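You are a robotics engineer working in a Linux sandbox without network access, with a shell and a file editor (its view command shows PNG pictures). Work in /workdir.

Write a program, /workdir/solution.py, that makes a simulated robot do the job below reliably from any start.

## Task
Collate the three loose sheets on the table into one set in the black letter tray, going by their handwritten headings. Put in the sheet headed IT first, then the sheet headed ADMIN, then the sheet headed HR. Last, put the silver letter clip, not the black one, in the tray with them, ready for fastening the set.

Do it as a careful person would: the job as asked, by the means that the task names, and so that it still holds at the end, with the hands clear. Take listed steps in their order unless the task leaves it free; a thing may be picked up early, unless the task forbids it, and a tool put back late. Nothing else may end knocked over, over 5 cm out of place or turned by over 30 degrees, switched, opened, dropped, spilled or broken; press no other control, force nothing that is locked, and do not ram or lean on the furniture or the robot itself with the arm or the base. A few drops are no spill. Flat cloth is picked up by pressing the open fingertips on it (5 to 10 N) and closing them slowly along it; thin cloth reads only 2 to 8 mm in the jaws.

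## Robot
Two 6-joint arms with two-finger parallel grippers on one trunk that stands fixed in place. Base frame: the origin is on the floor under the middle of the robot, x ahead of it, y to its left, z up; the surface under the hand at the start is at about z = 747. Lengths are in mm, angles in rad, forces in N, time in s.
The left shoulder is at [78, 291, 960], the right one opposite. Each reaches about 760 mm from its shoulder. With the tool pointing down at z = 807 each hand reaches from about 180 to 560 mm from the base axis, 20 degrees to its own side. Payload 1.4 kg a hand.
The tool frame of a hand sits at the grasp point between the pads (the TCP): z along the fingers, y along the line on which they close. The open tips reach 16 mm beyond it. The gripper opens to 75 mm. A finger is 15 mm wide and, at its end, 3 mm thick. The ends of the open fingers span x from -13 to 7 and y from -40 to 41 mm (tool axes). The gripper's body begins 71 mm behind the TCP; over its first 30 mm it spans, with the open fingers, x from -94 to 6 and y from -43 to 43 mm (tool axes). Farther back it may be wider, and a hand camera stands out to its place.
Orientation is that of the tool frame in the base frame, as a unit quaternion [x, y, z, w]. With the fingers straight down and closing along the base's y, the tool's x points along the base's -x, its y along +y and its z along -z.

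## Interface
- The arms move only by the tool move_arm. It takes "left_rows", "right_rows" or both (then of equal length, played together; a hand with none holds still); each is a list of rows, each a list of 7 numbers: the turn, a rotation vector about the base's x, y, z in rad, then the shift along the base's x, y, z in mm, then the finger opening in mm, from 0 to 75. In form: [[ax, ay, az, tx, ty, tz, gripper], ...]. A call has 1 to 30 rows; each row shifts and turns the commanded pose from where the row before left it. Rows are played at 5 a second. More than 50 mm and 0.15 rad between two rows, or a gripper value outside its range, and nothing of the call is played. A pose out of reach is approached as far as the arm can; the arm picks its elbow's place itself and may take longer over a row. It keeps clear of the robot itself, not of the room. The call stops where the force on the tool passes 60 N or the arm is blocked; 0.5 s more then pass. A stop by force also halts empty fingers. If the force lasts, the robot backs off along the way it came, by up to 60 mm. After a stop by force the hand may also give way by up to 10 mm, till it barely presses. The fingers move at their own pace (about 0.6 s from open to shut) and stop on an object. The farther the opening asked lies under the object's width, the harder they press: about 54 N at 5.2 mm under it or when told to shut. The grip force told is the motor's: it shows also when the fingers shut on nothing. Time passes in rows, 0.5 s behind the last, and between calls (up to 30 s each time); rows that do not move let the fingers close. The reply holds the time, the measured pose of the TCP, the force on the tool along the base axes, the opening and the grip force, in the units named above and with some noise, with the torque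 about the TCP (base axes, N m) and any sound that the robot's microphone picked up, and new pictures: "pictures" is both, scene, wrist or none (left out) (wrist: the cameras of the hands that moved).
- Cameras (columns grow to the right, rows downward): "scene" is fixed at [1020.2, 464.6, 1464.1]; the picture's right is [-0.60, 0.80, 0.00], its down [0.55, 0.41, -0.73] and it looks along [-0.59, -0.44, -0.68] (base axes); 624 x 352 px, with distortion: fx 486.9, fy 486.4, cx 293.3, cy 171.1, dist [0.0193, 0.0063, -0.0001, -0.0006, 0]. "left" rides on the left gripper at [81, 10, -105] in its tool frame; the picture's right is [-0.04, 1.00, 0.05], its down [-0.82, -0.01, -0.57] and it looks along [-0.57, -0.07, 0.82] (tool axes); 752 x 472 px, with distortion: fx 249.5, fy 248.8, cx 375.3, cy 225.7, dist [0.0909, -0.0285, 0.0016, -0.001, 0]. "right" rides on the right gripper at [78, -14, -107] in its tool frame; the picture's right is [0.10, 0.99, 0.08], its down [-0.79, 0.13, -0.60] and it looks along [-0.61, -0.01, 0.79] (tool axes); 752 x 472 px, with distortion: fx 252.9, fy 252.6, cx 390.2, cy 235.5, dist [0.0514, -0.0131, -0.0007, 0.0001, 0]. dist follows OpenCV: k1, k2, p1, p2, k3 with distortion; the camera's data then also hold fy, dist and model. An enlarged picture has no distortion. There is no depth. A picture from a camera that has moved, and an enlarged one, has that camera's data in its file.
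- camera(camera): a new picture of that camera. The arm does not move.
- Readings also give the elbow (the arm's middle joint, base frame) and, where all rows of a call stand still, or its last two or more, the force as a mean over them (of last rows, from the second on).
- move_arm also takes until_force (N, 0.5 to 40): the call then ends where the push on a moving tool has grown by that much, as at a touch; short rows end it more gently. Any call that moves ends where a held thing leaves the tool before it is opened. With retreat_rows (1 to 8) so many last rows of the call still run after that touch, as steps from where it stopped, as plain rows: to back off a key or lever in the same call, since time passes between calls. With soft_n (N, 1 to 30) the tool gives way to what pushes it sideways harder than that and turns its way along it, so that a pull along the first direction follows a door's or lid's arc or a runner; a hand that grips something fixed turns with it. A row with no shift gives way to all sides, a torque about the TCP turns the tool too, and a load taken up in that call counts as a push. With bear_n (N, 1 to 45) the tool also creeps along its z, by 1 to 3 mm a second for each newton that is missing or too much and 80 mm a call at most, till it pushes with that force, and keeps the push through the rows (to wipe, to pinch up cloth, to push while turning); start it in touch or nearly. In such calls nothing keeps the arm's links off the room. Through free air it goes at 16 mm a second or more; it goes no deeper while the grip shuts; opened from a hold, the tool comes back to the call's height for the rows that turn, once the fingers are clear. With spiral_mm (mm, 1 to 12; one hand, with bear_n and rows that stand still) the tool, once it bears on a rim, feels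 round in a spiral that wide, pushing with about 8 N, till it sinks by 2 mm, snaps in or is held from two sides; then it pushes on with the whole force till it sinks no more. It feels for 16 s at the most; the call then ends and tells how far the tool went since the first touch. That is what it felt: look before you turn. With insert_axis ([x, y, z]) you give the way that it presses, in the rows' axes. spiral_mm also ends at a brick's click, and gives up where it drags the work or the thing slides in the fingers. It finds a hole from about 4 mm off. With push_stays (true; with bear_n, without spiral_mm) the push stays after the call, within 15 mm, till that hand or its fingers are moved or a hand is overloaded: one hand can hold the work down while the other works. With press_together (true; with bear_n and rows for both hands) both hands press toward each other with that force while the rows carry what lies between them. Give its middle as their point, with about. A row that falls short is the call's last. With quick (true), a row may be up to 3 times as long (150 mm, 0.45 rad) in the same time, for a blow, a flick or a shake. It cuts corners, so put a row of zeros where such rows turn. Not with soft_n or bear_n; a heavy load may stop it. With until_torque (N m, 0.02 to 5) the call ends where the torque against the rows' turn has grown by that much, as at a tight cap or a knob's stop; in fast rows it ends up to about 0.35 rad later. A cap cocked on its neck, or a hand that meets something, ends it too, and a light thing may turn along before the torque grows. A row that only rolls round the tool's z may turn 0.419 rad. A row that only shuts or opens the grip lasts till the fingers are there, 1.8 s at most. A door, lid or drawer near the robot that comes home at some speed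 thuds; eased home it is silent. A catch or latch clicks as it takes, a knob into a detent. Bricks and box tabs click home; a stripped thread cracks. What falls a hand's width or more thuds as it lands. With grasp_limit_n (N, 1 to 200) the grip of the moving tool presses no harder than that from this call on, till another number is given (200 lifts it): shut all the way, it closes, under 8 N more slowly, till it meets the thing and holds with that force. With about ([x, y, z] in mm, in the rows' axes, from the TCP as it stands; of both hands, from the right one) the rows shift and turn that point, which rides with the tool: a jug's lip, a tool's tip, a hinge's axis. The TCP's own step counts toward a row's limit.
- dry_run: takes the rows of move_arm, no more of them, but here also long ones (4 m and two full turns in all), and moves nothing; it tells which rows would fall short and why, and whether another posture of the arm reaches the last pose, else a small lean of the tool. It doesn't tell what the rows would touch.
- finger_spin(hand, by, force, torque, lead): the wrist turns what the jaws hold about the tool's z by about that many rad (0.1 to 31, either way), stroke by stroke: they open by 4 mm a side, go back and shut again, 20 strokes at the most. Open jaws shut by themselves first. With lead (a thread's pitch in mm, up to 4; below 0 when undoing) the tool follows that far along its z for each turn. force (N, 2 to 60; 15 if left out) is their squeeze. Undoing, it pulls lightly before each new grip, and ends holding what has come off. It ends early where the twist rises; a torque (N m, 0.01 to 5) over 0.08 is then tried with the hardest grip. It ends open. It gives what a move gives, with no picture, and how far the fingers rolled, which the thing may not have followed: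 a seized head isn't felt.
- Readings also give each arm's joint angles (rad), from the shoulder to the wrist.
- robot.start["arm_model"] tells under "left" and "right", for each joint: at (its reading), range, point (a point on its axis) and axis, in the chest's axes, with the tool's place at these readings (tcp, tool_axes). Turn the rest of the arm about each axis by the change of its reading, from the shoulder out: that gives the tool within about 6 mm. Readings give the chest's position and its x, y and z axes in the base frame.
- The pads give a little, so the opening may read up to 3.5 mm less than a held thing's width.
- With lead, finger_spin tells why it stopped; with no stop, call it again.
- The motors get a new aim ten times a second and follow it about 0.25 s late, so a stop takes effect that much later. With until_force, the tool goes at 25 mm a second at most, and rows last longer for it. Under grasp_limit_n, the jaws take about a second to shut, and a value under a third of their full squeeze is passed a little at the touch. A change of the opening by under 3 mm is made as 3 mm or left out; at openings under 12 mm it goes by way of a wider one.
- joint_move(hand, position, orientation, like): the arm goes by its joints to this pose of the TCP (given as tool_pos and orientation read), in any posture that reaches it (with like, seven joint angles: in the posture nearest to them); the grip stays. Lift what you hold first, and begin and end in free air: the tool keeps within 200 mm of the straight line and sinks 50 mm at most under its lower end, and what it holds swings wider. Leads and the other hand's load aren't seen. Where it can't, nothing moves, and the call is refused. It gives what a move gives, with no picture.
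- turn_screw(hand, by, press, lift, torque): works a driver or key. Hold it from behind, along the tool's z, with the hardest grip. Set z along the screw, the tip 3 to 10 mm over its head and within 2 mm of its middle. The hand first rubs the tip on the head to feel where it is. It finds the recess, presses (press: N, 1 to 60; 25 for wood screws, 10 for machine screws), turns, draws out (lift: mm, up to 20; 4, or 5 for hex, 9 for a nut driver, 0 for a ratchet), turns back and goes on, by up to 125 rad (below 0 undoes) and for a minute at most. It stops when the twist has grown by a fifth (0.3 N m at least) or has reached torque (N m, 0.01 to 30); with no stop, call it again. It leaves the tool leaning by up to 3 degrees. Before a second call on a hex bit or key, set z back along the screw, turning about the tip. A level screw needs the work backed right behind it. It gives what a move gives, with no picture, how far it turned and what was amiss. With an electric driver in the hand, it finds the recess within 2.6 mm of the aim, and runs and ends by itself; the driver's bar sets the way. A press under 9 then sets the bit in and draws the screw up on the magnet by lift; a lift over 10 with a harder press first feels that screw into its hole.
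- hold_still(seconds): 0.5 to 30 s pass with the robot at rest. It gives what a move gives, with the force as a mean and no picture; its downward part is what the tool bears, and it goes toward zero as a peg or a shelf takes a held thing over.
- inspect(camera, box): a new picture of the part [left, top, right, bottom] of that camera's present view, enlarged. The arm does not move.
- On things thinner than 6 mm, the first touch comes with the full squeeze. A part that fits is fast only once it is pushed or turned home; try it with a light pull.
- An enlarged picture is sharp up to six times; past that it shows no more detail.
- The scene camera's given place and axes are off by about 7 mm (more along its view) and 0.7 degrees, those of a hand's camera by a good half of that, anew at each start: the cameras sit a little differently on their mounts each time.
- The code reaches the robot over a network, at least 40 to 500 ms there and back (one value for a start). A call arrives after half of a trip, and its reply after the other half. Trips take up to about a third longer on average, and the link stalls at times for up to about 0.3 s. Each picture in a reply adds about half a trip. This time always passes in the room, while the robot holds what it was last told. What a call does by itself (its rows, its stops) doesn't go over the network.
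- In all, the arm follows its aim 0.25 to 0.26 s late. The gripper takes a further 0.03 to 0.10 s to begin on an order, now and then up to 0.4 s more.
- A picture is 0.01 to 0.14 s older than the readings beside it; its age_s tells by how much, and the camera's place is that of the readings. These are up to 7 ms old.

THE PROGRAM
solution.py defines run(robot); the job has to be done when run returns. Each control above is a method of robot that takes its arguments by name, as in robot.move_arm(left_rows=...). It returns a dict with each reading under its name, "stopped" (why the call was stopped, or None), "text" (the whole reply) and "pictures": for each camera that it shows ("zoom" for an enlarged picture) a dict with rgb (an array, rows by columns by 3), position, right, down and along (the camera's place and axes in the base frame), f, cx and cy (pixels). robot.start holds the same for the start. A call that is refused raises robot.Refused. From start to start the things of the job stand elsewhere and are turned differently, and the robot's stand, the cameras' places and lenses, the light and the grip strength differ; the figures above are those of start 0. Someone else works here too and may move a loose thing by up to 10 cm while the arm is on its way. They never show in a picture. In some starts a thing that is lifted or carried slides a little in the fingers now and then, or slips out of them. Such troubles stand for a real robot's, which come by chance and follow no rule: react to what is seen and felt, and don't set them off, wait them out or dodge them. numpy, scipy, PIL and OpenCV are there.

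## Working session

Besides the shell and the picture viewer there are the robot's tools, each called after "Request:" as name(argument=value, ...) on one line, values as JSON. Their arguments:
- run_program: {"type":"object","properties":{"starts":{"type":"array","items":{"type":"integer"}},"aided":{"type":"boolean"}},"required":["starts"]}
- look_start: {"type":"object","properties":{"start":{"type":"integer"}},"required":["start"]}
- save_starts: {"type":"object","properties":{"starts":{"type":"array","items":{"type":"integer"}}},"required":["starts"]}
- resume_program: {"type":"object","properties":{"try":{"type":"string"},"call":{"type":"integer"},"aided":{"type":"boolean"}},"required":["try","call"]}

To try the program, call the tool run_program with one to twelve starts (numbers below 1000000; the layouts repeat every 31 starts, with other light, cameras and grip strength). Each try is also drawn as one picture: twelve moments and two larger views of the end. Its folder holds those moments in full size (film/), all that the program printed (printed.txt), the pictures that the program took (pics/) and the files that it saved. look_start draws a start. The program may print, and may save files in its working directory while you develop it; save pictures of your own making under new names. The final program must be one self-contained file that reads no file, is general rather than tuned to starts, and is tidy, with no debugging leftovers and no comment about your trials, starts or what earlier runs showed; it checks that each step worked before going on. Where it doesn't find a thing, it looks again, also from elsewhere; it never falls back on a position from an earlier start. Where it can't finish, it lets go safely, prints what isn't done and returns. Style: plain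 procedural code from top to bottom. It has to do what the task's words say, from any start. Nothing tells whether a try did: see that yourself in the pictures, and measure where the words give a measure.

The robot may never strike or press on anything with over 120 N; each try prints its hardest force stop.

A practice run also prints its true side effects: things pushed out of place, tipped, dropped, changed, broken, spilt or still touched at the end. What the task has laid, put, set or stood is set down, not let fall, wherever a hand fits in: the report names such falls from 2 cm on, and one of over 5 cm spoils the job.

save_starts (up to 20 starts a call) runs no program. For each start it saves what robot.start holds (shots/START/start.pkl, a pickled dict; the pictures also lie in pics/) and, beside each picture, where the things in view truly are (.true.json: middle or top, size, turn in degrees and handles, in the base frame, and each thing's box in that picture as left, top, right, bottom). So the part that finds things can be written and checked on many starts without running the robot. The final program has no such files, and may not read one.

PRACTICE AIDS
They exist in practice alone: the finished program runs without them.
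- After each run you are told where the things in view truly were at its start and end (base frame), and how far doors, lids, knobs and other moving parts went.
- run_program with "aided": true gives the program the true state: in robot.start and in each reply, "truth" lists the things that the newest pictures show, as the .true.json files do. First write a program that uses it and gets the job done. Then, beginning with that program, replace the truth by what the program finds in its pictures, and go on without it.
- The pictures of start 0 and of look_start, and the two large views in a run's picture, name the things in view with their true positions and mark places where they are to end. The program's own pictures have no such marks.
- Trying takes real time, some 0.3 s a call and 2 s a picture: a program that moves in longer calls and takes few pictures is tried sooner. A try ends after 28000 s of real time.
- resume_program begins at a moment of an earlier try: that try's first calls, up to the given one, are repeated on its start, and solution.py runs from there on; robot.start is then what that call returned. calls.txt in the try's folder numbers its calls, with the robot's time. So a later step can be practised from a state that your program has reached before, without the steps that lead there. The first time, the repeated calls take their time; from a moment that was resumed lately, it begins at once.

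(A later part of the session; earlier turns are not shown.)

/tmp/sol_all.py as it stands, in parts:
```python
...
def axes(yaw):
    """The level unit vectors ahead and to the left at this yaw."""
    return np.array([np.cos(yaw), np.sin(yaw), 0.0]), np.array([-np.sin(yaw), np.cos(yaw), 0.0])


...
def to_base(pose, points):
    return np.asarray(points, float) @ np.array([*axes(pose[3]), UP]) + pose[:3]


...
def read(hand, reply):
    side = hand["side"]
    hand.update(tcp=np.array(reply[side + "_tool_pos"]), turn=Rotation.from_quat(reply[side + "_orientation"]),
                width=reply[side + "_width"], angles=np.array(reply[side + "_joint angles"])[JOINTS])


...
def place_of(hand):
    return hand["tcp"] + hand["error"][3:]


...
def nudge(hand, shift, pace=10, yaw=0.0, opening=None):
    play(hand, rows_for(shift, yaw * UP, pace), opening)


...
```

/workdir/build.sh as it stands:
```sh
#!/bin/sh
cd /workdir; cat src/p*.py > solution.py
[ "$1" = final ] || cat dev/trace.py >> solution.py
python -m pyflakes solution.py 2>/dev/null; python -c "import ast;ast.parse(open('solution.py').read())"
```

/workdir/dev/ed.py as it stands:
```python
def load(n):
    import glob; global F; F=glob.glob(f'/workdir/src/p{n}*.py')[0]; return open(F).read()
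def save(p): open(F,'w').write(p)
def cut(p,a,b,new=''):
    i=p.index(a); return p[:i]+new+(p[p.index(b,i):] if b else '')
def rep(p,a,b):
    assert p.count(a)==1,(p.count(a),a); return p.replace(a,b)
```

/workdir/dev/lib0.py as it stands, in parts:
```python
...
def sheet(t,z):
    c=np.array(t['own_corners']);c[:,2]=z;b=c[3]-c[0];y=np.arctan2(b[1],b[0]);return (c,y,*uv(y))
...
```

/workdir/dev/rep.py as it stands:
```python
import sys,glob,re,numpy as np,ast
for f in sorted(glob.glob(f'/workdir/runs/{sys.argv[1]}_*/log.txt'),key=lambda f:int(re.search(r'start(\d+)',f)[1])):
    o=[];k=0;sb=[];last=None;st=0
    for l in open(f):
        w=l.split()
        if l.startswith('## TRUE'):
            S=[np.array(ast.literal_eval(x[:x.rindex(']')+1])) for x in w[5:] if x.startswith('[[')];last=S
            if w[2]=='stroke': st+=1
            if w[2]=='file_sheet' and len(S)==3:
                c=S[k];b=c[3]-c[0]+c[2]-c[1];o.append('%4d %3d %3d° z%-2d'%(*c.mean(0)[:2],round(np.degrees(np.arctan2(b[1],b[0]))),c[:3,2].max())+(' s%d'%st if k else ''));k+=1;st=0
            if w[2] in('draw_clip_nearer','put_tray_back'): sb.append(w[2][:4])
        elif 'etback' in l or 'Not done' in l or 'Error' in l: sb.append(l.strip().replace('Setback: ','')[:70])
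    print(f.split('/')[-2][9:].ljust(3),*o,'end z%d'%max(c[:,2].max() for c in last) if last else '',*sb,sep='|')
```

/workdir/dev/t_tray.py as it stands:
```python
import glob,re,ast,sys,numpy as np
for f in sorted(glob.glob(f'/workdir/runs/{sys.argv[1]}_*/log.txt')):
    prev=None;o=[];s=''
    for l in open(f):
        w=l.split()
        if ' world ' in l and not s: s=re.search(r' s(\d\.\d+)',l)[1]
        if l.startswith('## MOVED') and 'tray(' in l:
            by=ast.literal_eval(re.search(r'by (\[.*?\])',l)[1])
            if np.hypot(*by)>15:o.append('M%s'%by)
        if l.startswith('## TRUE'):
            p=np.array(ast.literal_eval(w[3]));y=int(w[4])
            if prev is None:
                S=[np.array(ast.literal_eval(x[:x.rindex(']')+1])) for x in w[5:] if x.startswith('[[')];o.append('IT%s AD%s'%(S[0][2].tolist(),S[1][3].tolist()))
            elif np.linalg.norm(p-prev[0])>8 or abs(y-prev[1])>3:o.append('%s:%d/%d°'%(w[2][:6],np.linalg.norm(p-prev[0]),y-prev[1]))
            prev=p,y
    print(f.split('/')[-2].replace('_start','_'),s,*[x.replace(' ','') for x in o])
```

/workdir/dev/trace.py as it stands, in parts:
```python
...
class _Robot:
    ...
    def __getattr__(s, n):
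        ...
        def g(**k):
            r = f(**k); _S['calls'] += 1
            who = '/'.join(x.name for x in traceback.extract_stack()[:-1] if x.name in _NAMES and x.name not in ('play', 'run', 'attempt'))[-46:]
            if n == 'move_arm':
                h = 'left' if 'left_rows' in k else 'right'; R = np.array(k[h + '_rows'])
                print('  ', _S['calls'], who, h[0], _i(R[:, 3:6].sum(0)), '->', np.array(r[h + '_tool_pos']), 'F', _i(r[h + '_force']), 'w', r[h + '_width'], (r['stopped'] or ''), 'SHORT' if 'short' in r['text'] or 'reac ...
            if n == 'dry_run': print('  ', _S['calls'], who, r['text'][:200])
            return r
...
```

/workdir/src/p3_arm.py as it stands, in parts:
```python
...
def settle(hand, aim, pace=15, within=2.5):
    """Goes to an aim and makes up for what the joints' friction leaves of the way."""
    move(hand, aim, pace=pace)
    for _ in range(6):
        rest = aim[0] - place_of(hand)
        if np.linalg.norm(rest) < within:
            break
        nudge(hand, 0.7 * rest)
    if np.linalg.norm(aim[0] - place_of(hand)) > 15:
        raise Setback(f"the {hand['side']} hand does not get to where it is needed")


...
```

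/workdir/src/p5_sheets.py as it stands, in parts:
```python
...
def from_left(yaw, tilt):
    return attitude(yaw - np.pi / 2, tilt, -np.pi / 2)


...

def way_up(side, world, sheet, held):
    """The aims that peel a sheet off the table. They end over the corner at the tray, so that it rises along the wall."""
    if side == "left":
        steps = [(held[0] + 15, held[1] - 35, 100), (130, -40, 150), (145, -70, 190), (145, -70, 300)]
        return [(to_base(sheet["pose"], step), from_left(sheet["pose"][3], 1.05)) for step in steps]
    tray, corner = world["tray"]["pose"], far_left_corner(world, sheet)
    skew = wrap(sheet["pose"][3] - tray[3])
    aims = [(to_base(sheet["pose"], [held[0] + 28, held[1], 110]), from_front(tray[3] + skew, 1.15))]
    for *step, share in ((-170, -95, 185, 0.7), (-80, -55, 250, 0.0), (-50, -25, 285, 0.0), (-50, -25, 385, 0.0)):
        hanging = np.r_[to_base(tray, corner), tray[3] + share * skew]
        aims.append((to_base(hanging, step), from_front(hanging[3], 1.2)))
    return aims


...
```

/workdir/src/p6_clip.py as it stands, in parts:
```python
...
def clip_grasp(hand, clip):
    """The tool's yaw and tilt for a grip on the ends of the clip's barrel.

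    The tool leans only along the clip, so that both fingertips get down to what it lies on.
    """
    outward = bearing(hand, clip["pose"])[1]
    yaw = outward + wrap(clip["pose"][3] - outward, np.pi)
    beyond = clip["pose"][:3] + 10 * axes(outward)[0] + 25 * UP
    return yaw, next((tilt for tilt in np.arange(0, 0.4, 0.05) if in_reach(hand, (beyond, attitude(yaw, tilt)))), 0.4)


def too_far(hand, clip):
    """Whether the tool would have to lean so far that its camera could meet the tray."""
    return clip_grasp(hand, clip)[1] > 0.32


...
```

Request:
run_program(starts=[77,66,69,23,74,81,82,83], aided=true)

```text
start 77: the program ran to its end; ended at 495 s after 325 calls; force stops 0; side effects: none; picture: runs/029_start77/film.png
truly, at the start (base frame, mm): document middle [286.0, 274.0, 741.0], its own corners [[105.0, 281.0, 742.0], [219.0, 105.0, 742.0], [468.0, 267.0, 745.0], [353.0, 443.0, 746.0]], 100% lying open; tray top [509.0, 122.0, 744.0], turned -41.0 degrees; document middle [728.0, -40.0, 741.0], its own corners [[582.0, -148.0, 742.0], [781.0, -214.0, 740.0], [875.0, 68.0, 741.0], [676.0, 133.0, 746.0]], 100% lying open; document middle [780.0, 9.0, 740.0], its own corners [[620.0, -77.0, 740.0], [808.0, -171.0, 742.0], [940.0, 95.0, 743.0], [753.0, 189.0, 744.0]], 100% lying open; letter clip middle [554.0, 477.0, 748.0], turned 35.0 degrees; letter tray middle [509.0, 122.0, 774.0], turned -41.0 degrees; silver clip jaw middle [558.0, 472.0, 753.0], turned to -0.0 degrees (shut 0.0, open 30.0)
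truly, at the end (base frame, mm): document middle [516.0, 140.0, 745.0], its own corners [[337.0, 107.0, 746.0], [488.0, -40.0, 745.0], [695.0, 173.0, 745.0], [543.0, 317.0, 763.0]], 100% lying open; tray top [500.0, 123.0, 744.0], turned -41.0 degrees; document middle [499.0, 113.0, 745.0], its own corners [[322.0, 69.0, 746.0], [481.0, -68.0, 744.0], [675.0, 157.0, 745.0], [516.0, 293.0, 755.0]], 100% lying open; document middle [512.0, 123.0, 746.0], its own corners [[333.0, 90.0, 749.0], [483.0, -57.0, 747.0], [690.0, 156.0, 748.0], [540.0, 301.0, 758.0]], 100% lying open; letter clip middle [460.0, 109.0, 753.0], turned -9.0 degrees; silver clip jaw middle [458.0, 102.0, 758.0], turned to -0.0 degrees (shut 0.0, open 30.0); letter tray middle [500.0, 123.0, 774.0], turned -41.0 degrees
truly, parts that move: silver clip jaw turns from 0 (shut) to 30 (open) degrees: -0 at the start, -0 to -0 on the way, -0 at the end

start 66: the program ran to its end; ended at 466 s after 282 calls; force stops 0; side effects: none; picture: runs/029_start66/film.png
truly, at the start (base frame, mm): document middle [268.0, 273.0, 761.0], its own corners [[87.0, 287.0, 762.0], [194.0, 107.0, 762.0], [450.0, 259.0, 760.0], [342.0, 439.0, 766.0]], 100% lying open; tray top [485.0, 110.0, 764.0], turned -43.0 degrees; document middle [694.0, -61.0, 761.0], its own corners [[543.0, -162.0, 762.0], [739.0, -237.0, 760.0], [845.0, 40.0, 761.0], [649.0, 115.0, 764.0]], 100% lying open; document middle [751.0, -17.0, 760.0], its own corners [[586.0, -95.0, 760.0], [769.0, -198.0, 762.0], [915.0, 61.0, 763.0], [732.0, 164.0, 764.0]], 100% lying open; letter clip middle [571.0, 375.0, 768.0], turned -116.0 degrees; letter tray middle [485.0, 110.0, 791.0], turned -43.0 degrees; silver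 clip jaw middle [565.0, 378.0, 773.0], turned to -0.0 degrees (shut 0.0, open 30.0)
truly, at the end (base frame, mm): document middle [489.0, 118.0, 765.0], its own corners [[309.0, 91.0, 765.0], [455.0, -60.0, 764.0], [664.0, 145.0, 769.0], [522.0, 295.0, 780.0]], 100% lying open; tray top [485.0, 110.0, 764.0], turned -43.0 degrees; document middle [483.0, 100.0, 766.0], its own corners [[305.0, 65.0, 765.0], [457.0, -80.0, 764.0], [659.0, 135.0, 783.0], [509.0, 279.0, 774.0]], 99% lying open; document middle [485.0, 108.0, 767.0], its own corners [[307.0, 70.0, 766.0], [462.0, -72.0, 767.0], [661.0, 147.0, 785.0], [508.0, 288.0, 777.0]], 100% lying open; letter clip middle [465.0, 86.0, 773.0], turned -151.0 degrees; letter tray middle [485.0, 110.0, 791.0], turned -43.0 degrees; silver clip jaw middle [462.0, 93.0, 778.0], turned to -0.0 degrees (shut 0.0, open 30.0)
truly, parts that move: silver clip jaw turns from 0 (shut) to 30 (open) degrees: -0 at the start, -0 to -0 on the way, -0 at the end; punch lever turns from 0 (shut) to 30 (open) degrees: -0 at the start, -0 to -0 on the way, -0 at the end; clear key slides from 0 (shut) to 2 (open) mm: -0 at the start, -0 to -0 on the way, -0 at the end; one key slides from 0 (shut) to 2 (open) mm: -0 at the start, -0 to -0 on the way, -0 at the end; zero key slides from 0 (shut) to 2 (open) mm: -0 at the start, -0 to -0 on the way, -0 at the end

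start 69: the program ran to its end; ended at 399 s after 262 calls; force stops 0; side effects: none; picture: runs/029_start69/film.png
truly, at the start (base frame, mm): document middle [289.0, 273.0, 755.0], its own corners [[108.0, 287.0, 757.0], [216.0, 107.0, 757.0], [471.0, 259.0, 755.0], [363.0, 439.0, 761.0]], 100% lying open; tray top [507.0, 110.0, 759.0], turned -43.0 degrees; document middle [716.0, -60.0, 756.0], its own corners [[565.0, -161.0, 756.0], [761.0, -236.0, 755.0], [867.0, 41.0, 756.0], [671.0, 116.0, 761.0]], 100% lying open; document middle [772.0, -17.0, 755.0], its own corners [[608.0, -95.0, 755.0], [791.0, -198.0, 757.0], [936.0, 61.0, 758.0], [753.0, 164.0, 759.0]], 100% lying open; letter clip middle [499.0, 402.0, 763.0], turned 132.0 degrees; silver clip jaw middle [505.0, 407.0, 768.0], turned to -0.0 degrees (shut 0.0, open 30.0); letter tray middle [507.0, 110.0, 788.0], turned -43.0 degrees
truly, at the end (base frame, mm): document middle [525.0, 100.0, 760.0], its own corners [[347.0, 60.0, 760.0], [503.0, -81.0, 760.0], [699.0, 138.0, 761.0], [546.0, 280.0, 766.0]], 100% lying open; tray top [507.0, 103.0, 759.0], turned -43.0 degrees; document middle [505.0, 88.0, 760.0], its own corners [[327.0, 49.0, 760.0], [482.0, -92.0, 759.0], [681.0, 127.0, 770.0], [527.0, 269.0, 763.0]], 100% lying open; document middle [510.0, 97.0, 761.0], its own corners [[332.0, 59.0, 761.0], [487.0, -83.0, 762.0], [686.0, 136.0, 772.0], [533.0, 277.0, 767.0]], 100% lying open; letter clip middle [470.0, 102.0, 768.0], turned 93.0 degrees; silver clip jaw middle [477.0, 102.0, 773.0], turned to -0.0 degrees (shut 0.0, open 30.0); letter tray middle [507.0, 103.0, 788.0], turned -43.0 degrees
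truly, parts that move: silver clip jaw turns from 0 (shut) to 30 (open) degrees: -0 at the start, -0 to 0.3 on the way, -0 at the end; punch lever turns from 0 (shut) to 30 (open) degrees: -0 at the start, -0 to -0 on the way, -0 at the end; clear key slides from 0 (shut) to 2 (open) mm: -0 at the start, -0 to -0 on the way, -0 at the end; one key slides from 0 (shut) to 2 (open) mm: -0 at the start, -0 to -0 on the way, -0 at the end; zero key slides from 0 (shut) to 2 (open) mm: -0 at the start, -0 to -0 on the way, -0 at the end

start 23: the program ran to its end; ended at 450 s after 283 calls; force stops 0; side effects: none; picture: runs/029_start23/film.png
truly, at the start (base frame, mm): document middle [282.0, 265.0, 744.0], its own corners [[100.0, 271.0, 745.0], [216.0, 96.0, 746.0], [463.0, 260.0, 744.0], [347.0, 435.0, 749.0]], 100% lying open; tray top [507.0, 113.0, 747.0], turned -41.0 degrees; document middle [727.0, -42.0, 744.0], its own corners [[583.0, -153.0, 745.0], [783.0, -215.0, 744.0], [871.0, 69.0, 744.0], [671.0, 130.0, 748.0]], 100% lying open; document middle [778.0, 0.0, 744.0], its own corners [[618.0, -86.0, 744.0], [806.0, -180.0, 745.0], [938.0, 86.0, 747.0], [750.0, 179.0, 747.0]], 100% lying open; letter clip middle [561.0, 405.0, 751.0], turned 116.0 degrees; letter tray middle [507.0, 113.0, 776.0], turned -41.0 degrees; silver clip jaw middle [567.0, 408.0, 756.0], turned to -0.0 degrees (shut 0.0, open 30.0)
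truly, at the end (base frame, mm): document middle [521.0, 129.0, 749.0], its own corners [[346.0, 79.0, 749.0], [509.0, -53.0, 748.0], [694.0, 177.0, 751.0], [532.0, 309.0, 761.0]], 100% lying open; tray top [509.0, 116.0, 747.0], turned -40.0 degrees; document middle [519.0, 117.0, 749.0], its own corners [[343.0, 72.0, 749.0], [503.0, -64.0, 748.0], [694.0, 162.0, 760.0], [535.0, 297.0, 759.0]], 100% lying open; document middle [517.0, 115.0, 750.0], its own corners [[341.0, 69.0, 750.0], [501.0, -66.0, 750.0], [692.0, 160.0, 760.0], [532.0, 294.0, 767.0]], 100% lying open; letter clip middle [466.0, 108.0, 756.0], turned 79.0 degrees; silver clip jaw middle [473.0, 107.0, 761.0], turned to -0.0 degrees (shut 0.0, open 30.0); letter tray middle [509.0, 116.0, 776.0], turned -40.0 degrees
truly, parts that move: silver clip jaw turns from 0 (shut) to 30 (open) degrees: -0 at the start, -0 to -0 on the way, -0 at the end; punch lever turns from 0 (shut) to 30 (open) degrees: -0 at the start, -0 to -0 on the way, -0 at the end; clear key slides from 0 (shut) to 2 (open) mm: -0 at the start, -0 to -0 on the way, -0 at the end

start 74: the program ran to its end; ended at 286 s after 174 calls; force stops 0; side effects: none; picture: runs/029_start74/film.png
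truly, at the start (base frame, mm): document middle [256.0, 269.0, 754.0], its own corners [[75.0, 288.0, 755.0], [178.0, 105.0, 756.0], [437.0, 251.0, 759.0], [334.0, 433.0, 760.0]], 100% lying open; tray top [464.0, 99.0, 758.0], turned -45.0 degrees; document middle [671.0, -75.0, 754.0], its own corners [[519.0, -174.0, 755.0], [714.0, -251.0, 754.0], [823.0, 25.0, 754.0], [628.0, 102.0, 760.0]], 100% lying open; document middle [726.0, -34.0, 754.0], its own corners [[560.0, -108.0, 754.0], [741.0, -215.0, 755.0], [892.0, 41.0, 757.0], [712.0, 147.0, 757.0]], 100% lying open; letter clip middle [442.0, 461.0, 761.0], turned 106.0 degrees; letter tray middle [464.0, 99.0, 789.0], turned -45.0 degrees; silver clip jaw middle [449.0, 463.0, 766.0], turned to -0.0 degrees (shut 0.0, open 30.0)
truly, at the end (base frame, mm): document middle [237.0, 239.0, 764.0], its own corners [[103.0, 359.0, 760.0], [79.0, 151.0, 756.0], [335.0, 158.0, 846.0], [387.0, 305.0, 810.0]], 96% lying open; tray top [464.0, 95.0, 758.0], turned -46.0 degrees; document middle [684.0, -66.0, 754.0], its own corners [[531.0, -164.0, 755.0], [726.0, -243.0, 754.0], [838.0, 32.0, 754.0], [643.0, 110.0, 760.0]], 100% lying open; document middle [755.0, -80.0, 754.0], its own corners [[580.0, -132.0, 754.0], [746.0, -261.0, 755.0], [929.0, -28.0, 757.0], [764.0, 102.0, 757.0]], 100% lying open; letter clip middle [442.0, 461.0, 761.0], turned 106.0 degrees; silver clip jaw middle [449.0, 463.0, 766.0], turned to -0.0 degrees (shut 0.0, open 30.0); letter tray middle [464.0, 95.0, 789.0], turned -46.0 degrees
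truly, parts that move: silver clip jaw turns from 0 (shut) to 30 (open) degrees: -0 at the start, -0 to -0 on the way, -0 at the end

start 81: the program ran to its end; ended at 504 s after 309 calls; force stops 0; side effects: none; picture: runs/029_start81/film.png
truly, at the start (base frame, mm): document middle [328.0, 214.0, 752.0], its own corners [[150.0, 250.0, 753.0], [235.0, 58.0, 754.0], [506.0, 178.0, 756.0], [421.0, 370.0, 758.0]], 100% lying open; tray top [524.0, 28.0, 756.0], turned -50.0 degrees; document middle [710.0, -160.0, 753.0], its own corners [[546.0, -237.0, 753.0], [728.0, -341.0, 752.0], [875.0, -83.0, 752.0], [693.0, 18.0, 767.0]], 100% lying open; document middle [774.0, -128.0, 752.0], its own corners [[602.0, -187.0, 752.0], [772.0, -309.0, 754.0], [946.0, -69.0, 755.0], [775.0, 54.0, 755.0]], 100% lying open; letter clip middle [637.0, 373.0, 759.0], turned 162.0 degrees; letter tray middle [524.0, 28.0, 786.0], turned -50.0 degrees
truly, at the end (base frame, mm): document middle [528.0, 27.0, 757.0], its own corners [[348.0, 1.0, 757.0], [493.0, -151.0, 756.0], [708.0, 54.0, 756.0], [563.0, 204.0, 770.0]], 100% lying open; tray top [527.0, 26.0, 756.0], turned -49.0 degrees; document middle [536.0, 32.0, 757.0], its own corners [[355.0, 9.0, 758.0], [497.0, -145.0, 757.0], [716.0, 55.0, 756.0], [575.0, 207.0, 775.0]], 100% lying open; document middle [531.0, 33.0, 758.0], its own corners [[351.0, 11.0, 758.0], [492.0, -144.0, 759.0], [712.0, 55.0, 759.0], [571.0, 209.0, 776.0]], 100% lying open; letter clip middle [484.0, 21.0, 765.0], turned 104.0 degrees
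truly, parts that move: silver clip jaw turns from 0 (shut) to 30 (open) degrees: -0 at the start, -0 to -0 on the way, -0 at the end; punch lever turns from 0 (shut) to 30 (open) degrees: -0 at the start, -0 to -0 on the way, -0 at the end; clear key slides from 0 (shut) to 2 (open) mm: -0 at the start, -0 to -0 on the way, -0 at the end; one key slides from 0 (shut) to 2 (open) mm: -0 at the start, -0 to -0 on the way, -0 at the end; four key slides from 0 (shut) to 2 (open) mm: -0 at the start, -0 to -0 on the way, -0 at the end

start 82: the program ran to its end; ended at 295 s after 192 calls; force stops 0; side effects: none; picture: runs/029_start82/film.png
truly, at the start (base frame, mm): document middle [247.0, 276.0, 747.0], its own corners [[66.0, 284.0, 749.0], [179.0, 107.0, 749.0], [429.0, 267.0, 747.0], [316.0, 444.0, 753.0]], 100% lying open; tray top [469.0, 118.0, 751.0], turned -42.0 degrees; document middle [684.0, -46.0, 748.0], its own corners [[535.0, -150.0, 748.0], [733.0, -221.0, 747.0], [833.0, 59.0, 748.0], [635.0, 129.0, 751.0]], 100% lying open; document middle [738.0, -1.0, 747.0], its own corners [[576.0, -83.0, 747.0], [762.0, -181.0, 749.0], [900.0, 82.0, 750.0], [714.0, 179.0, 751.0]], 100% lying open; letter clip middle [530.0, 378.0, 755.0], turned 46.0 degrees; letter tray middle [469.0, 118.0, 780.0], turned -42.0 degrees; silver clip jaw middle [535.0, 373.0, 760.0], turned to -0.0 degrees (shut 0.0, open 30.0)
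truly, at the end (base frame, mm): document middle [260.0, 282.0, 758.0], its own corners [[88.0, 335.0, 756.0], [154.0, 136.0, 749.0], [408.0, 237.0, 823.0], [365.0, 396.0, 812.0]], 97% lying open; tray top [467.0, 115.0, 751.0], turned -43.0 degrees; document middle [692.0, -30.0, 748.0], its own corners [[533.0, -118.0, 748.0], [722.0, -209.0, 747.0], [851.0, 58.0, 748.0], [662.0, 149.0, 751.0]], 100% lying open; document middle [758.0, -26.0, 747.0], its own corners [[587.0, -86.0, 747.0], [758.0, -208.0, 749.0], [930.0, 34.0, 750.0], [759.0, 156.0, 751.0]], 100% lying open; letter clip middle [530.0, 378.0, 755.0], turned 46.0 degrees; silver clip jaw middle [535.0, 373.0, 760.0], turned to -0.0 degrees (shut 0.0, open 30.0); letter tray middle [467.0, 115.0, 780.0], turned -43.0 degrees
truly, parts that move: silver clip jaw turns from 0 (shut) to 30 (open) degrees: -0 at the start, -0 to -0 on the way, -0 at the end

start 83: the program ran to its end; ended at 473 s after 335 calls; force stops 0; side effects: none; picture: runs/029_start83/film.png
truly, at the start (base frame, mm): document middle [258.0, 316.0, 758.0], its own corners [[76.0, 323.0, 759.0], [191.0, 147.0, 760.0], [440.0, 310.0, 762.0], [325.0, 485.0, 763.0]], 100% lying open; tray top [482.0, 164.0, 761.0], turned -41.0 degrees; document middle [699.0, 9.0, 758.0], its own corners [[551.0, -97.0, 759.0], [749.0, -166.0, 757.0], [847.0, 115.0, 758.0], [650.0, 181.0, 774.0]], 100% lying open; document middle [753.0, 50.0, 758.0], its own corners [[593.0, -36.0, 758.0], [781.0, -130.0, 759.0], [913.0, 136.0, 761.0], [726.0, 229.0, 761.0]], 100% lying open; letter clip middle [367.0, 502.0, 765.0], turned 56.0 degrees; letter tray middle [482.0, 164.0, 791.0], turned -41.0 degrees; silver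 clip jaw middle [373.0, 498.0, 770.0], turned to -0.0 degrees (shut 0.0, open 30.0)
truly, at the end (base frame, mm): document middle [488.0, 191.0, 765.0], its own corners [[312.0, 148.0, 763.0], [471.0, 11.0, 762.0], [661.0, 234.0, 781.0], [510.0, 368.0, 771.0]], 100% lying open; tray top [489.0, 160.0, 762.0], turned -42.0 degrees; document middle [478.0, 150.0, 764.0], its own corners [[300.0, 113.0, 766.0], [454.0, -30.0, 762.0], [655.0, 186.0, 777.0], [503.0, 329.0, 779.0]], 100% lying open; document middle [479.0, 159.0, 765.0], its own corners [[301.0, 125.0, 767.0], [452.0, -20.0, 764.0], [656.0, 193.0, 781.0], [507.0, 337.0, 783.0]], 100% lying open; letter clip middle [437.0, 145.0, 770.0], turned -2.0 degrees; silver clip jaw middle [436.0, 138.0, 775.0], turned to -0.0 degrees (shut 0.0, open 30.0); letter tray middle [489.0, 160.0, 791.0], turned -42.0 degrees
truly, parts that move: silver clip jaw turns from 0 (shut) to 30 (open) degrees: -0 at the start, -0 to -0 on the way, -0 at the end; punch lever turns from 0 (shut) to 30 (open) degrees: -0 at the start, -0 to -0 on the way, -0 at the end
```

```bash
cd /workdir && python dev/rep.py 029 | cut -c1-250; python dev/t_tray.py 029; grep -h "take_clip/grip" runs/029*/log.txt | awk '{print $NF}' | xargs; for s in 74 82; do grep -A12 -m1 "scoop done" runs/029_start$s/log.txt | cut -c1-170; done
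```

```text
23 |  -2  -4   1° z14|   7  -5  -1° z20 s2|   3  -6   0° z17 s2|end z24
66 |   4  -7   1° z14|  -8  -4  -1° z25 s2|  -2   0   1° z25 s2|end z25
69 |  -3 -10   1° z10|  -7  -4   0° z17 s2|   2  -3   0° z17 s2|end z17
74 |end z93|the sheet does not lie in the tray|put_|no sheet headed IT is to be seen|no sheet headed IT is to be seen|no sheet headed IT is to be seen|Not done, not in the tray: the sheet headed IT, the sheet headed ADMIN
77 |  -5   3   0° z7 |  -6  -5   0° z6  s2|   7  -9  -3° z8  s2|end z23|put_|the left hand does not get to where it is needed|the left hand does not get to where it is needed
81 |  -1   0   3° z6 |  11  -2   1° z6  s2|   7   2   1° z7  s2|end z24|draw
82 |end z76|the sheet does not lie in the tray|put_|the sheet is not in the fingers|no sheet headed IT is to be seen|no sheet headed IT is to be seen|Not done, not in the tray: the sheet headed IT, the sheet headed ADMIN
83 |  -4  19  -1° z35|  -7  -3   1° z30 s3|  -1   2   0° z30 s2|end z26
029_23 1.072 IT[82,130,1]AD[120,-113,5]
029_66 1.019 IT[85,127,0]AD[116,-117,4]
029_69 1.089 IT[84,128,0]AD[116,-116,6]
029_74 1.161 IT[88,127,6]AD[118,-114,7] M[-4,-56]
029_77 1.126 IT[83,126,5]AD[118,-119,6] M[-69,-16] stroke:71/-17° M[-19,-10] stroke:21/-5° put_tr:91/21°
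029_81 1.131 IT[83,126,4]AD[123,-116,15]
029_82 1.097 IT[84,129,0]AD[119,-116,4] M[-4,-48]
029_83 1.135 IT[83,127,5]AD[123,-116,17] file_s:8/-1°
49.1 49.1 49.1 48.6 49.3 48.1 48.9
## 34 scoop done cpu 22
## TRUE scoop [464,99,753] 45 [[-150,402,11],[-202,198,3],[86,125,7],[134,321,34]]1.0 [[-154,-232,2],[-71,-424,1],[202,-306,1],[118,-114,7]]1.0 [[-78,-214,1],[-26,-418,2]
   36 file_sheet/move l [101,-120,273] -> [310.1 404.9 774.9] F [0,2,0] w 1.4  SHORT
   38 file_sheet/move l [119,-131,360] -> [310.1 404.9 774.8] F [0,1,0] w 1.4  SHORT
   39 file_sheet/move l [72,-84,-220] -> [310.1 404.9 774.8] F [0,1,1] w 1.4  SHORT
   40 file_sheet/move l [0,21,-20] -> [310.7 414.1 766.7] F [0,-6,4] w 1.4  
   41 file_sheet/settle/move l [177,-168,74] -> [479.5 258.8 819.1] F [-1,2,-2] w 1.4  
   42 file_sheet/settle/nudge l [6,-9,15] -> [484.  250.2 829.6] F [-2,2,-4] w 1.4  
   43 file_sheet/settle/nudge l [2,-3,8] -> [487.6 246.9 838.3] F [-1,1,-2] w 1.4  
   44 file_sheet/settle/nudge l [0,-1,2] -> [487.2 245.9 839.8] F [0,2,-2] w 1.4  
   45 file_sheet/nudge l [0,0,6] -> [488.1 245.2 846.2] F [0,2,-3] w 20.6  
   46 file_sheet/nudge l [-23,20,39] -> [472.7 261.1 892.5] F [7,1,-2] w 19.7  
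   47 file_sheet/stand_aside/go_to_lookout/rise/move l [0,0,52] -> [469.5 260.9 940. ] F [4,0,-3] w 19.7  
## 35 scoop done cpu 21
## TRUE scoop [469,118,747] 48 [[-151,405,6],[-204,203,2],[83,127,0],[132,325,34]]1.0 [[-155,-228,1],[-75,-423,0],[200,-310,1],[119,-116,4]]1.0 [[-78,-214,0],[-26,-418,2]
   37 file_sheet/move l [109,-110,275] -> [291.6 404.  769.7] F [-1,0,-1] w 1.4  SHORT
   39 file_sheet/move l [125,-121,360] -> [291.5 404.  769.7] F [0,0,-1] w 1.4  SHORT
   40 file_sheet/move l [78,-91,-210] -> [291.5 404.  769.7] F [-1,0,-1] w 1.4  SHORT
   41 file_sheet/move l [-2,28,-30] -> [292.1 419.2 756.5] F [1,-6,6] w 1.4  
   42 file_sheet/settle/move l [186,-165,76] -> [465.5 270.7 804.8] F [-2,1,-4] w 1.4  
   43 file_sheet/settle/nudge l [9,-11,19] -> [473.7 259.4 823.7] F [0,1,-4] w 1.4  
   44 file_sheet/settle/nudge l [3,-4,6] -> [476.9 255.3 830.3] F [-1,1,-3] w 1.4  
   45 file_sheet/nudge l [0,0,6] -> [481.2 253.5 839.3] F [1,0,-4] w 20.4  
   46 file_sheet/nudge l [-25,19,39] -> [461.2 271.3 883. ] F [4,1,-1] w 20.4  
   47 file_sheet/stand_aside/go_to_lookout/rise/move l [0,0,60] -> [457.8 270.3 938.9] F [0,0,-3] w 20.4  
   48 file_sheet/stand_aside/go_to_lookout/move l [-130,111,87] -> [ 328.6  381.9 1029.2] F [0,-1,-3] w 0.0  
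```

View /workdir/runs/029_start82/film.png

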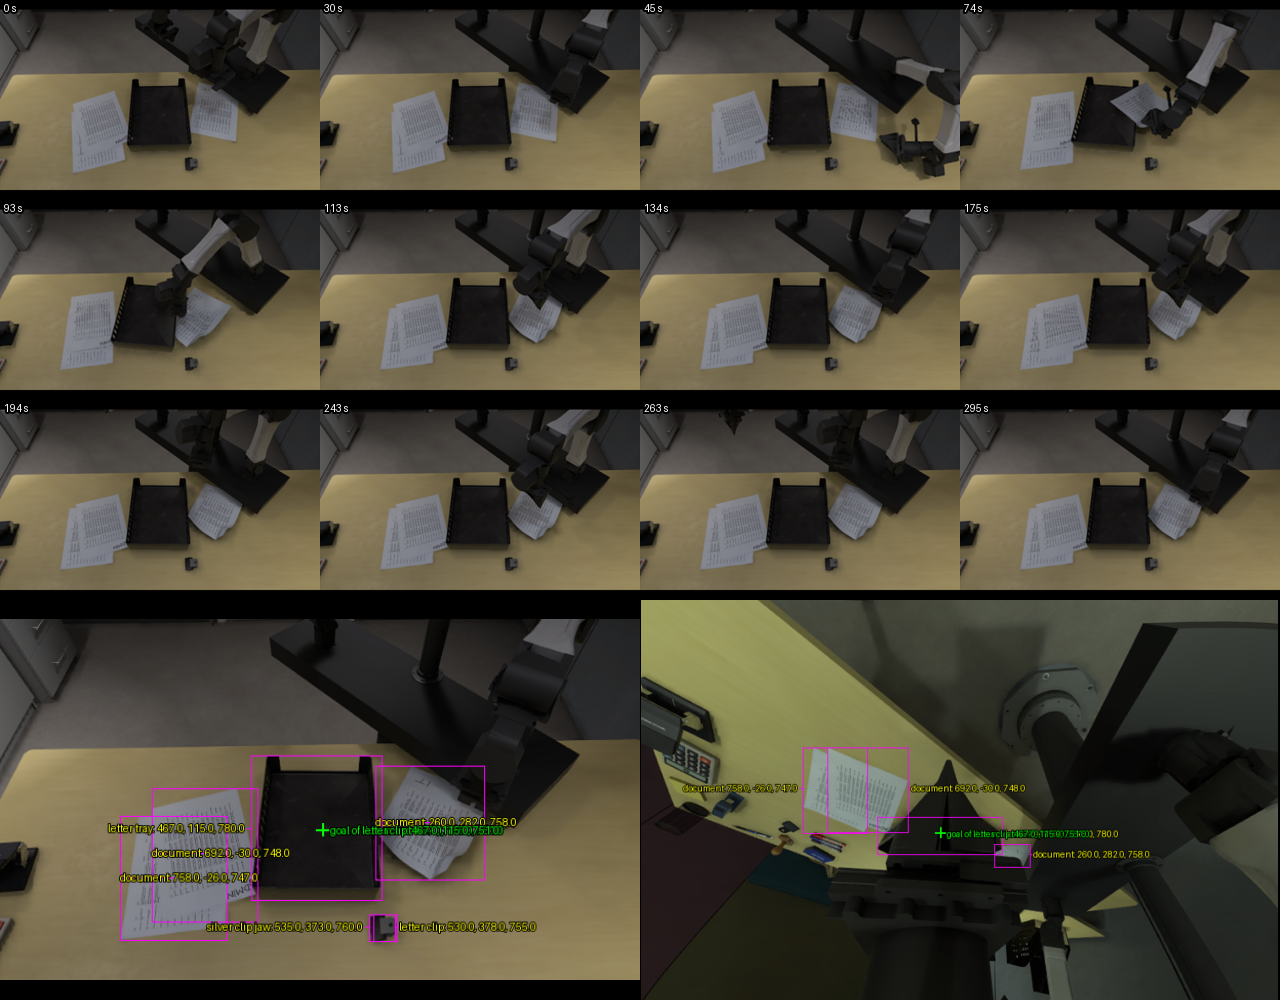

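```bash
cd /workdir; sed -n 34,39p runs/029_start82/calls.txt | cut -c1-600; grep -c SHORT runs/02[789]*/log.txt | grep -v ":0"; grep -h SHORT runs/02[78]*/log.txt | cut -c1-150 | head -20; grep -n -B9 "Setback" runs/029_start77/log.txt | cut -c1-170
```

```text
34 56.6 s move_arm
35 58.1 s move_arm
36 58.3 s camera
37 59.3 s move_arm
38 59.4 s camera
39 60.6 s move_arm
runs/027_start1/log.txt:6
runs/027_start10/log.txt:5
runs/027_start17/log.txt:4
runs/027_start23/log.txt:3
runs/027_start29/log.txt:1
runs/027_start30/log.txt:1
runs/028_start62/log.txt:1
runs/028_start66/log.txt:7
runs/028_start68/log.txt:2
runs/028_start71/log.txt:6
runs/028_start74/log.txt:8
runs/028_start77/log.txt:6
runs/028_start78/log.txt:1
runs/028_start80/log.txt:2
runs/029_start23/log.txt:3
runs/029_start66/log.txt:14
runs/029_start74/log.txt:5
runs/029_start77/log.txt:8
runs/029_start82/log.txt:4
runs/029_start83/log.txt:7
   119 ke_at_edge/stroke/look_over/go_to_lookout/move r [-45,-96,100] -> [ 378.  -366.6 1021.1] F [3,0,2] w 0.0  SHORT
   144 ke_at_edge/stroke/look_over/go_to_lookout/move r [-22,-135,102] -> [ 376.1 -356.6 1019.2] F [4,-2,2] w 0.0  SHORT
   167 file_sheet/stand_aside/go_to_lookout/move r [15,-337,95] -> [ 364.4 -300.8 1015.4] F [-3,1,-3] w 0.0  SHORT
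   200 ke_at_edge/stroke/look_over/go_to_lookout/move r [-75,-61,101] -> [ 390.3 -363.4 1008.4] F [-1,-1,-2] w 0.0  SHORT
   223 ke_at_edge/stroke/look_over/go_to_lookout/move r [-86,-65,100] -> [ 390.4 -360.  1010.3] F [6,-2,2] w 0.0  SHORT
   250 file_sheet/stand_aside/go_to_lookout/move r [14,-338,96] -> [ 365.1 -299.  1015.9] F [-3,2,-2] w 0.0  SHORT
   81 ke_at_edge/stroke/look_over/go_to_lookout/move r [-89,-34,99] -> [ 392.  -368.2 1009. ] F [4,-1,3] w 0.0  SHORT
   126 file_sheet/stand_aside/go_to_lookout/move r [-32,-280,95] -> [ 378.1 -305.5 1005.8] F [-5,2,-4] w 0.0  SHORT
   159 ke_at_edge/stroke/look_over/go_to_lookout/move r [-120,3,95] -> [ 406.7 -378.3  999. ] F [6,-1,2] w 0.0  SHORT
   181 ke_at_edge/stroke/look_over/go_to_lookout/move r [-129,-6,101] -> [ 381.  -376.4 1023.4] F [7,-3,4] w 0.0  SHORT
   205 file_sheet/stand_aside/go_to_lookout/move r [-33,-278,96] -> [ 375.7 -306.  1007. ] F [-3,1,-2] w 0.0  SHORT
   120 ke_at_edge/stroke/look_over/go_to_lookout/move r [-102,-189,102] -> [ 381.8 -361.2 1029.6] F [3,1,1] w 0.0  SHORT
   179 ke_at_edge/stroke/look_over/go_to_lookout/move r [-138,-144,101] -> [ 389.8 -359.4 1024.4] F [6,-1,2] w 0.0  SHORT
   203 ke_at_edge/stroke/look_over/go_to_lookout/move r [-171,-139,100] -> [ 409.2 -345.3 1011.7] F [5,-2,2] w 0.0  SHORT
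   226 file_sheet/stand_aside/go_to_lookout/move r [-27,-373,100] -> [ 369.5 -274.1 1011.6] F [-2,2,-2] w 0.0  SHORT
   114 file_sheet/take_at_edge/move r [99,-22,-163] -> [ 446.  -388.2  942. ] F [-8,6,-2] w 49.7  SHORT
   179 ke_at_edge/stroke/look_over/go_to_lookout/move r [-146,-119,104] -> [ 394.7 -357.9 1021. ] F [4,-2,2] w 0.0  SHORT
   203 ke_at_edge/stroke/look_over/go_to_lookout/move r [-183,-112,105] -> [ 376.  -371.3 1032.9] F [5,-1,3] w 0.0  SHORT
   249 add_clip/take_clip/move l [187,61,-137] -> [529.2 444.5 935.1] F [-12,-5,-6] w 75.0  SHORT
   76 file_sheet/scoop/nudge l [-28,-30,8] -> [318.3 402.6 771.2] F [-1,8,1] w 29.9  SHORT
230-   238 add_clip/take_clip/move l [226,85,-131] -> [544.3 473.2 888.2] F [-10,-4,-2] w 75.1  
231-## clips v64 clip(560,477,748 125.3)fit0.59 shine0.69
232-   240 add_clip/take_clip/settle/move l [12,10,-67] -> [560.5 483.9 825.7] F [-11,-4,0] w 75.1  
233-   241 add_clip/take_clip/settle/nudge l [-3,0,-3] -> [550.9 481.2 803.8] F [-2,-2,-2] w 75.1  
234-   242 add_clip/take_clip/settle/nudge l [4,2,13] -> [562.  484.7 834.2] F [-5,-2,1] w 75.1  
235-   243 add_clip/take_clip/settle/nudge l [-4,-1,-9] -> [553.6 481.  808.3] F [10,4,1] w 75.1  
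236-   244 add_clip/take_clip/settle/nudge l [2,2,9] -> [561.4 485.1 837.3] F [3,0,0] w 75.1  
237-   245 add_clip/take_clip/settle/nudge l [-3,-1,-11] -> [552.7 481.9 810.6] F [10,3,0] w 75.1  
238-   246 add_clip/take_clip/settle/nudge l [3,1,8] -> [561.4 485.4 836.3] F [-9,-4,0] w 75.1  
239:Setback: the left hand does not get to where it is needed
--
248-   255 add_clip/take_clip/move l [223,88,-134] -> [545.  473.8 894.2] F [-11,-2,-1] w 75.1  
249-## clips v68 clip(561,475,748 125.3)fit0.61 shine0.67
250-   257 add_clip/take_clip/settle/move l [12,8,-72] -> [561.1 479.7 819.3] F [-11,-4,0] w 75.1  
251-   258 add_clip/take_clip/settle/nudge l [-3,1,2] -> [554.3 478.4 809.6] F [12,4,-2] w 75.1  
252-   259 add_clip/take_clip/settle/nudge l [2,2,9] -> [561.3 483.4 833.2] F [2,1,2] w 75.1  
253-   260 add_clip/take_clip/settle/nudge l [-3,-1,-8] -> [551.3 479.8 807. ] F [11,4,0] w 75.1  
254-   261 add_clip/take_clip/settle/nudge l [4,1,10] -> [558.7 482.5 830.9] F [-7,-3,0] w 75.1  
255-   262 add_clip/take_clip/settle/nudge l [-1,-1,-6] -> [553.8 481.1 811.3] F [8,3,-1] w 75.1  
256-   263 add_clip/take_clip/settle/nudge l [2,0,7] -> [562.3 483.7 836.9] F [0,-1,0] w 75.1  
257:Setback: the left hand does not get to where it is needed
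```

```bash
cd /workdir && python - <<'E'
import sys;sys.path.insert(0,'dev')
from ed import *
p=load(5)
p=cut(p,'def way_up','    tray, corner = world','''def way_up(side, world, sheet, held):
    """The aims that peel a sheet off the table. On the right, its far left corner rises along the tray's wall."""
    if side == "left":
        return [(to_base(sheet["pose"], [held[0] + ahead, held[1], height]), from_left(sheet["pose"][3], 1.05))
                for ahead, height in ((25, 145), (45, 285))]
''')
save(p)
p=load(6)
p=rep(p,'10 * axes(outward)[0]','27 * axes(outward)[0]')
p=rep(p,'[1] > 0.32','[1] > 0.37')
save(p)
p=load(3)
p=rep(p,'''    for _ in range(6):
        rest = aim[0] - place_of(hand)
        if np.linalg.norm(rest) < within:
            break
        nudge(hand, 0.7 * rest)
''','''    share = 0.7
    for _ in range(6):
        rest = aim[0] - place_of(hand)
        if np.linalg.norm(rest) < within:
            break
        nudge(hand, share * rest)
        if (aim[0] - place_of(hand)) @ rest < -0.5 * rest @ rest:      # a stretched arm overshoots
            share /= 2
''')
save(p)
p=open('dev/trace.py').read()
p=rep(p,"'SHORT' if 'short' in r['text'] or 'reach' in r['text'] else ''","'SHORT ' + ' '.join(l for l in r['text'].splitlines() if 'short' in l or 'reach' in l) + str(r[h + '_joint angles']) if 'short' in r['text'] or 'reach' in r['text'] else ''")
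open('dev/trace.py','w').write(p)
E
./build.sh
```

```text
(no output)
```

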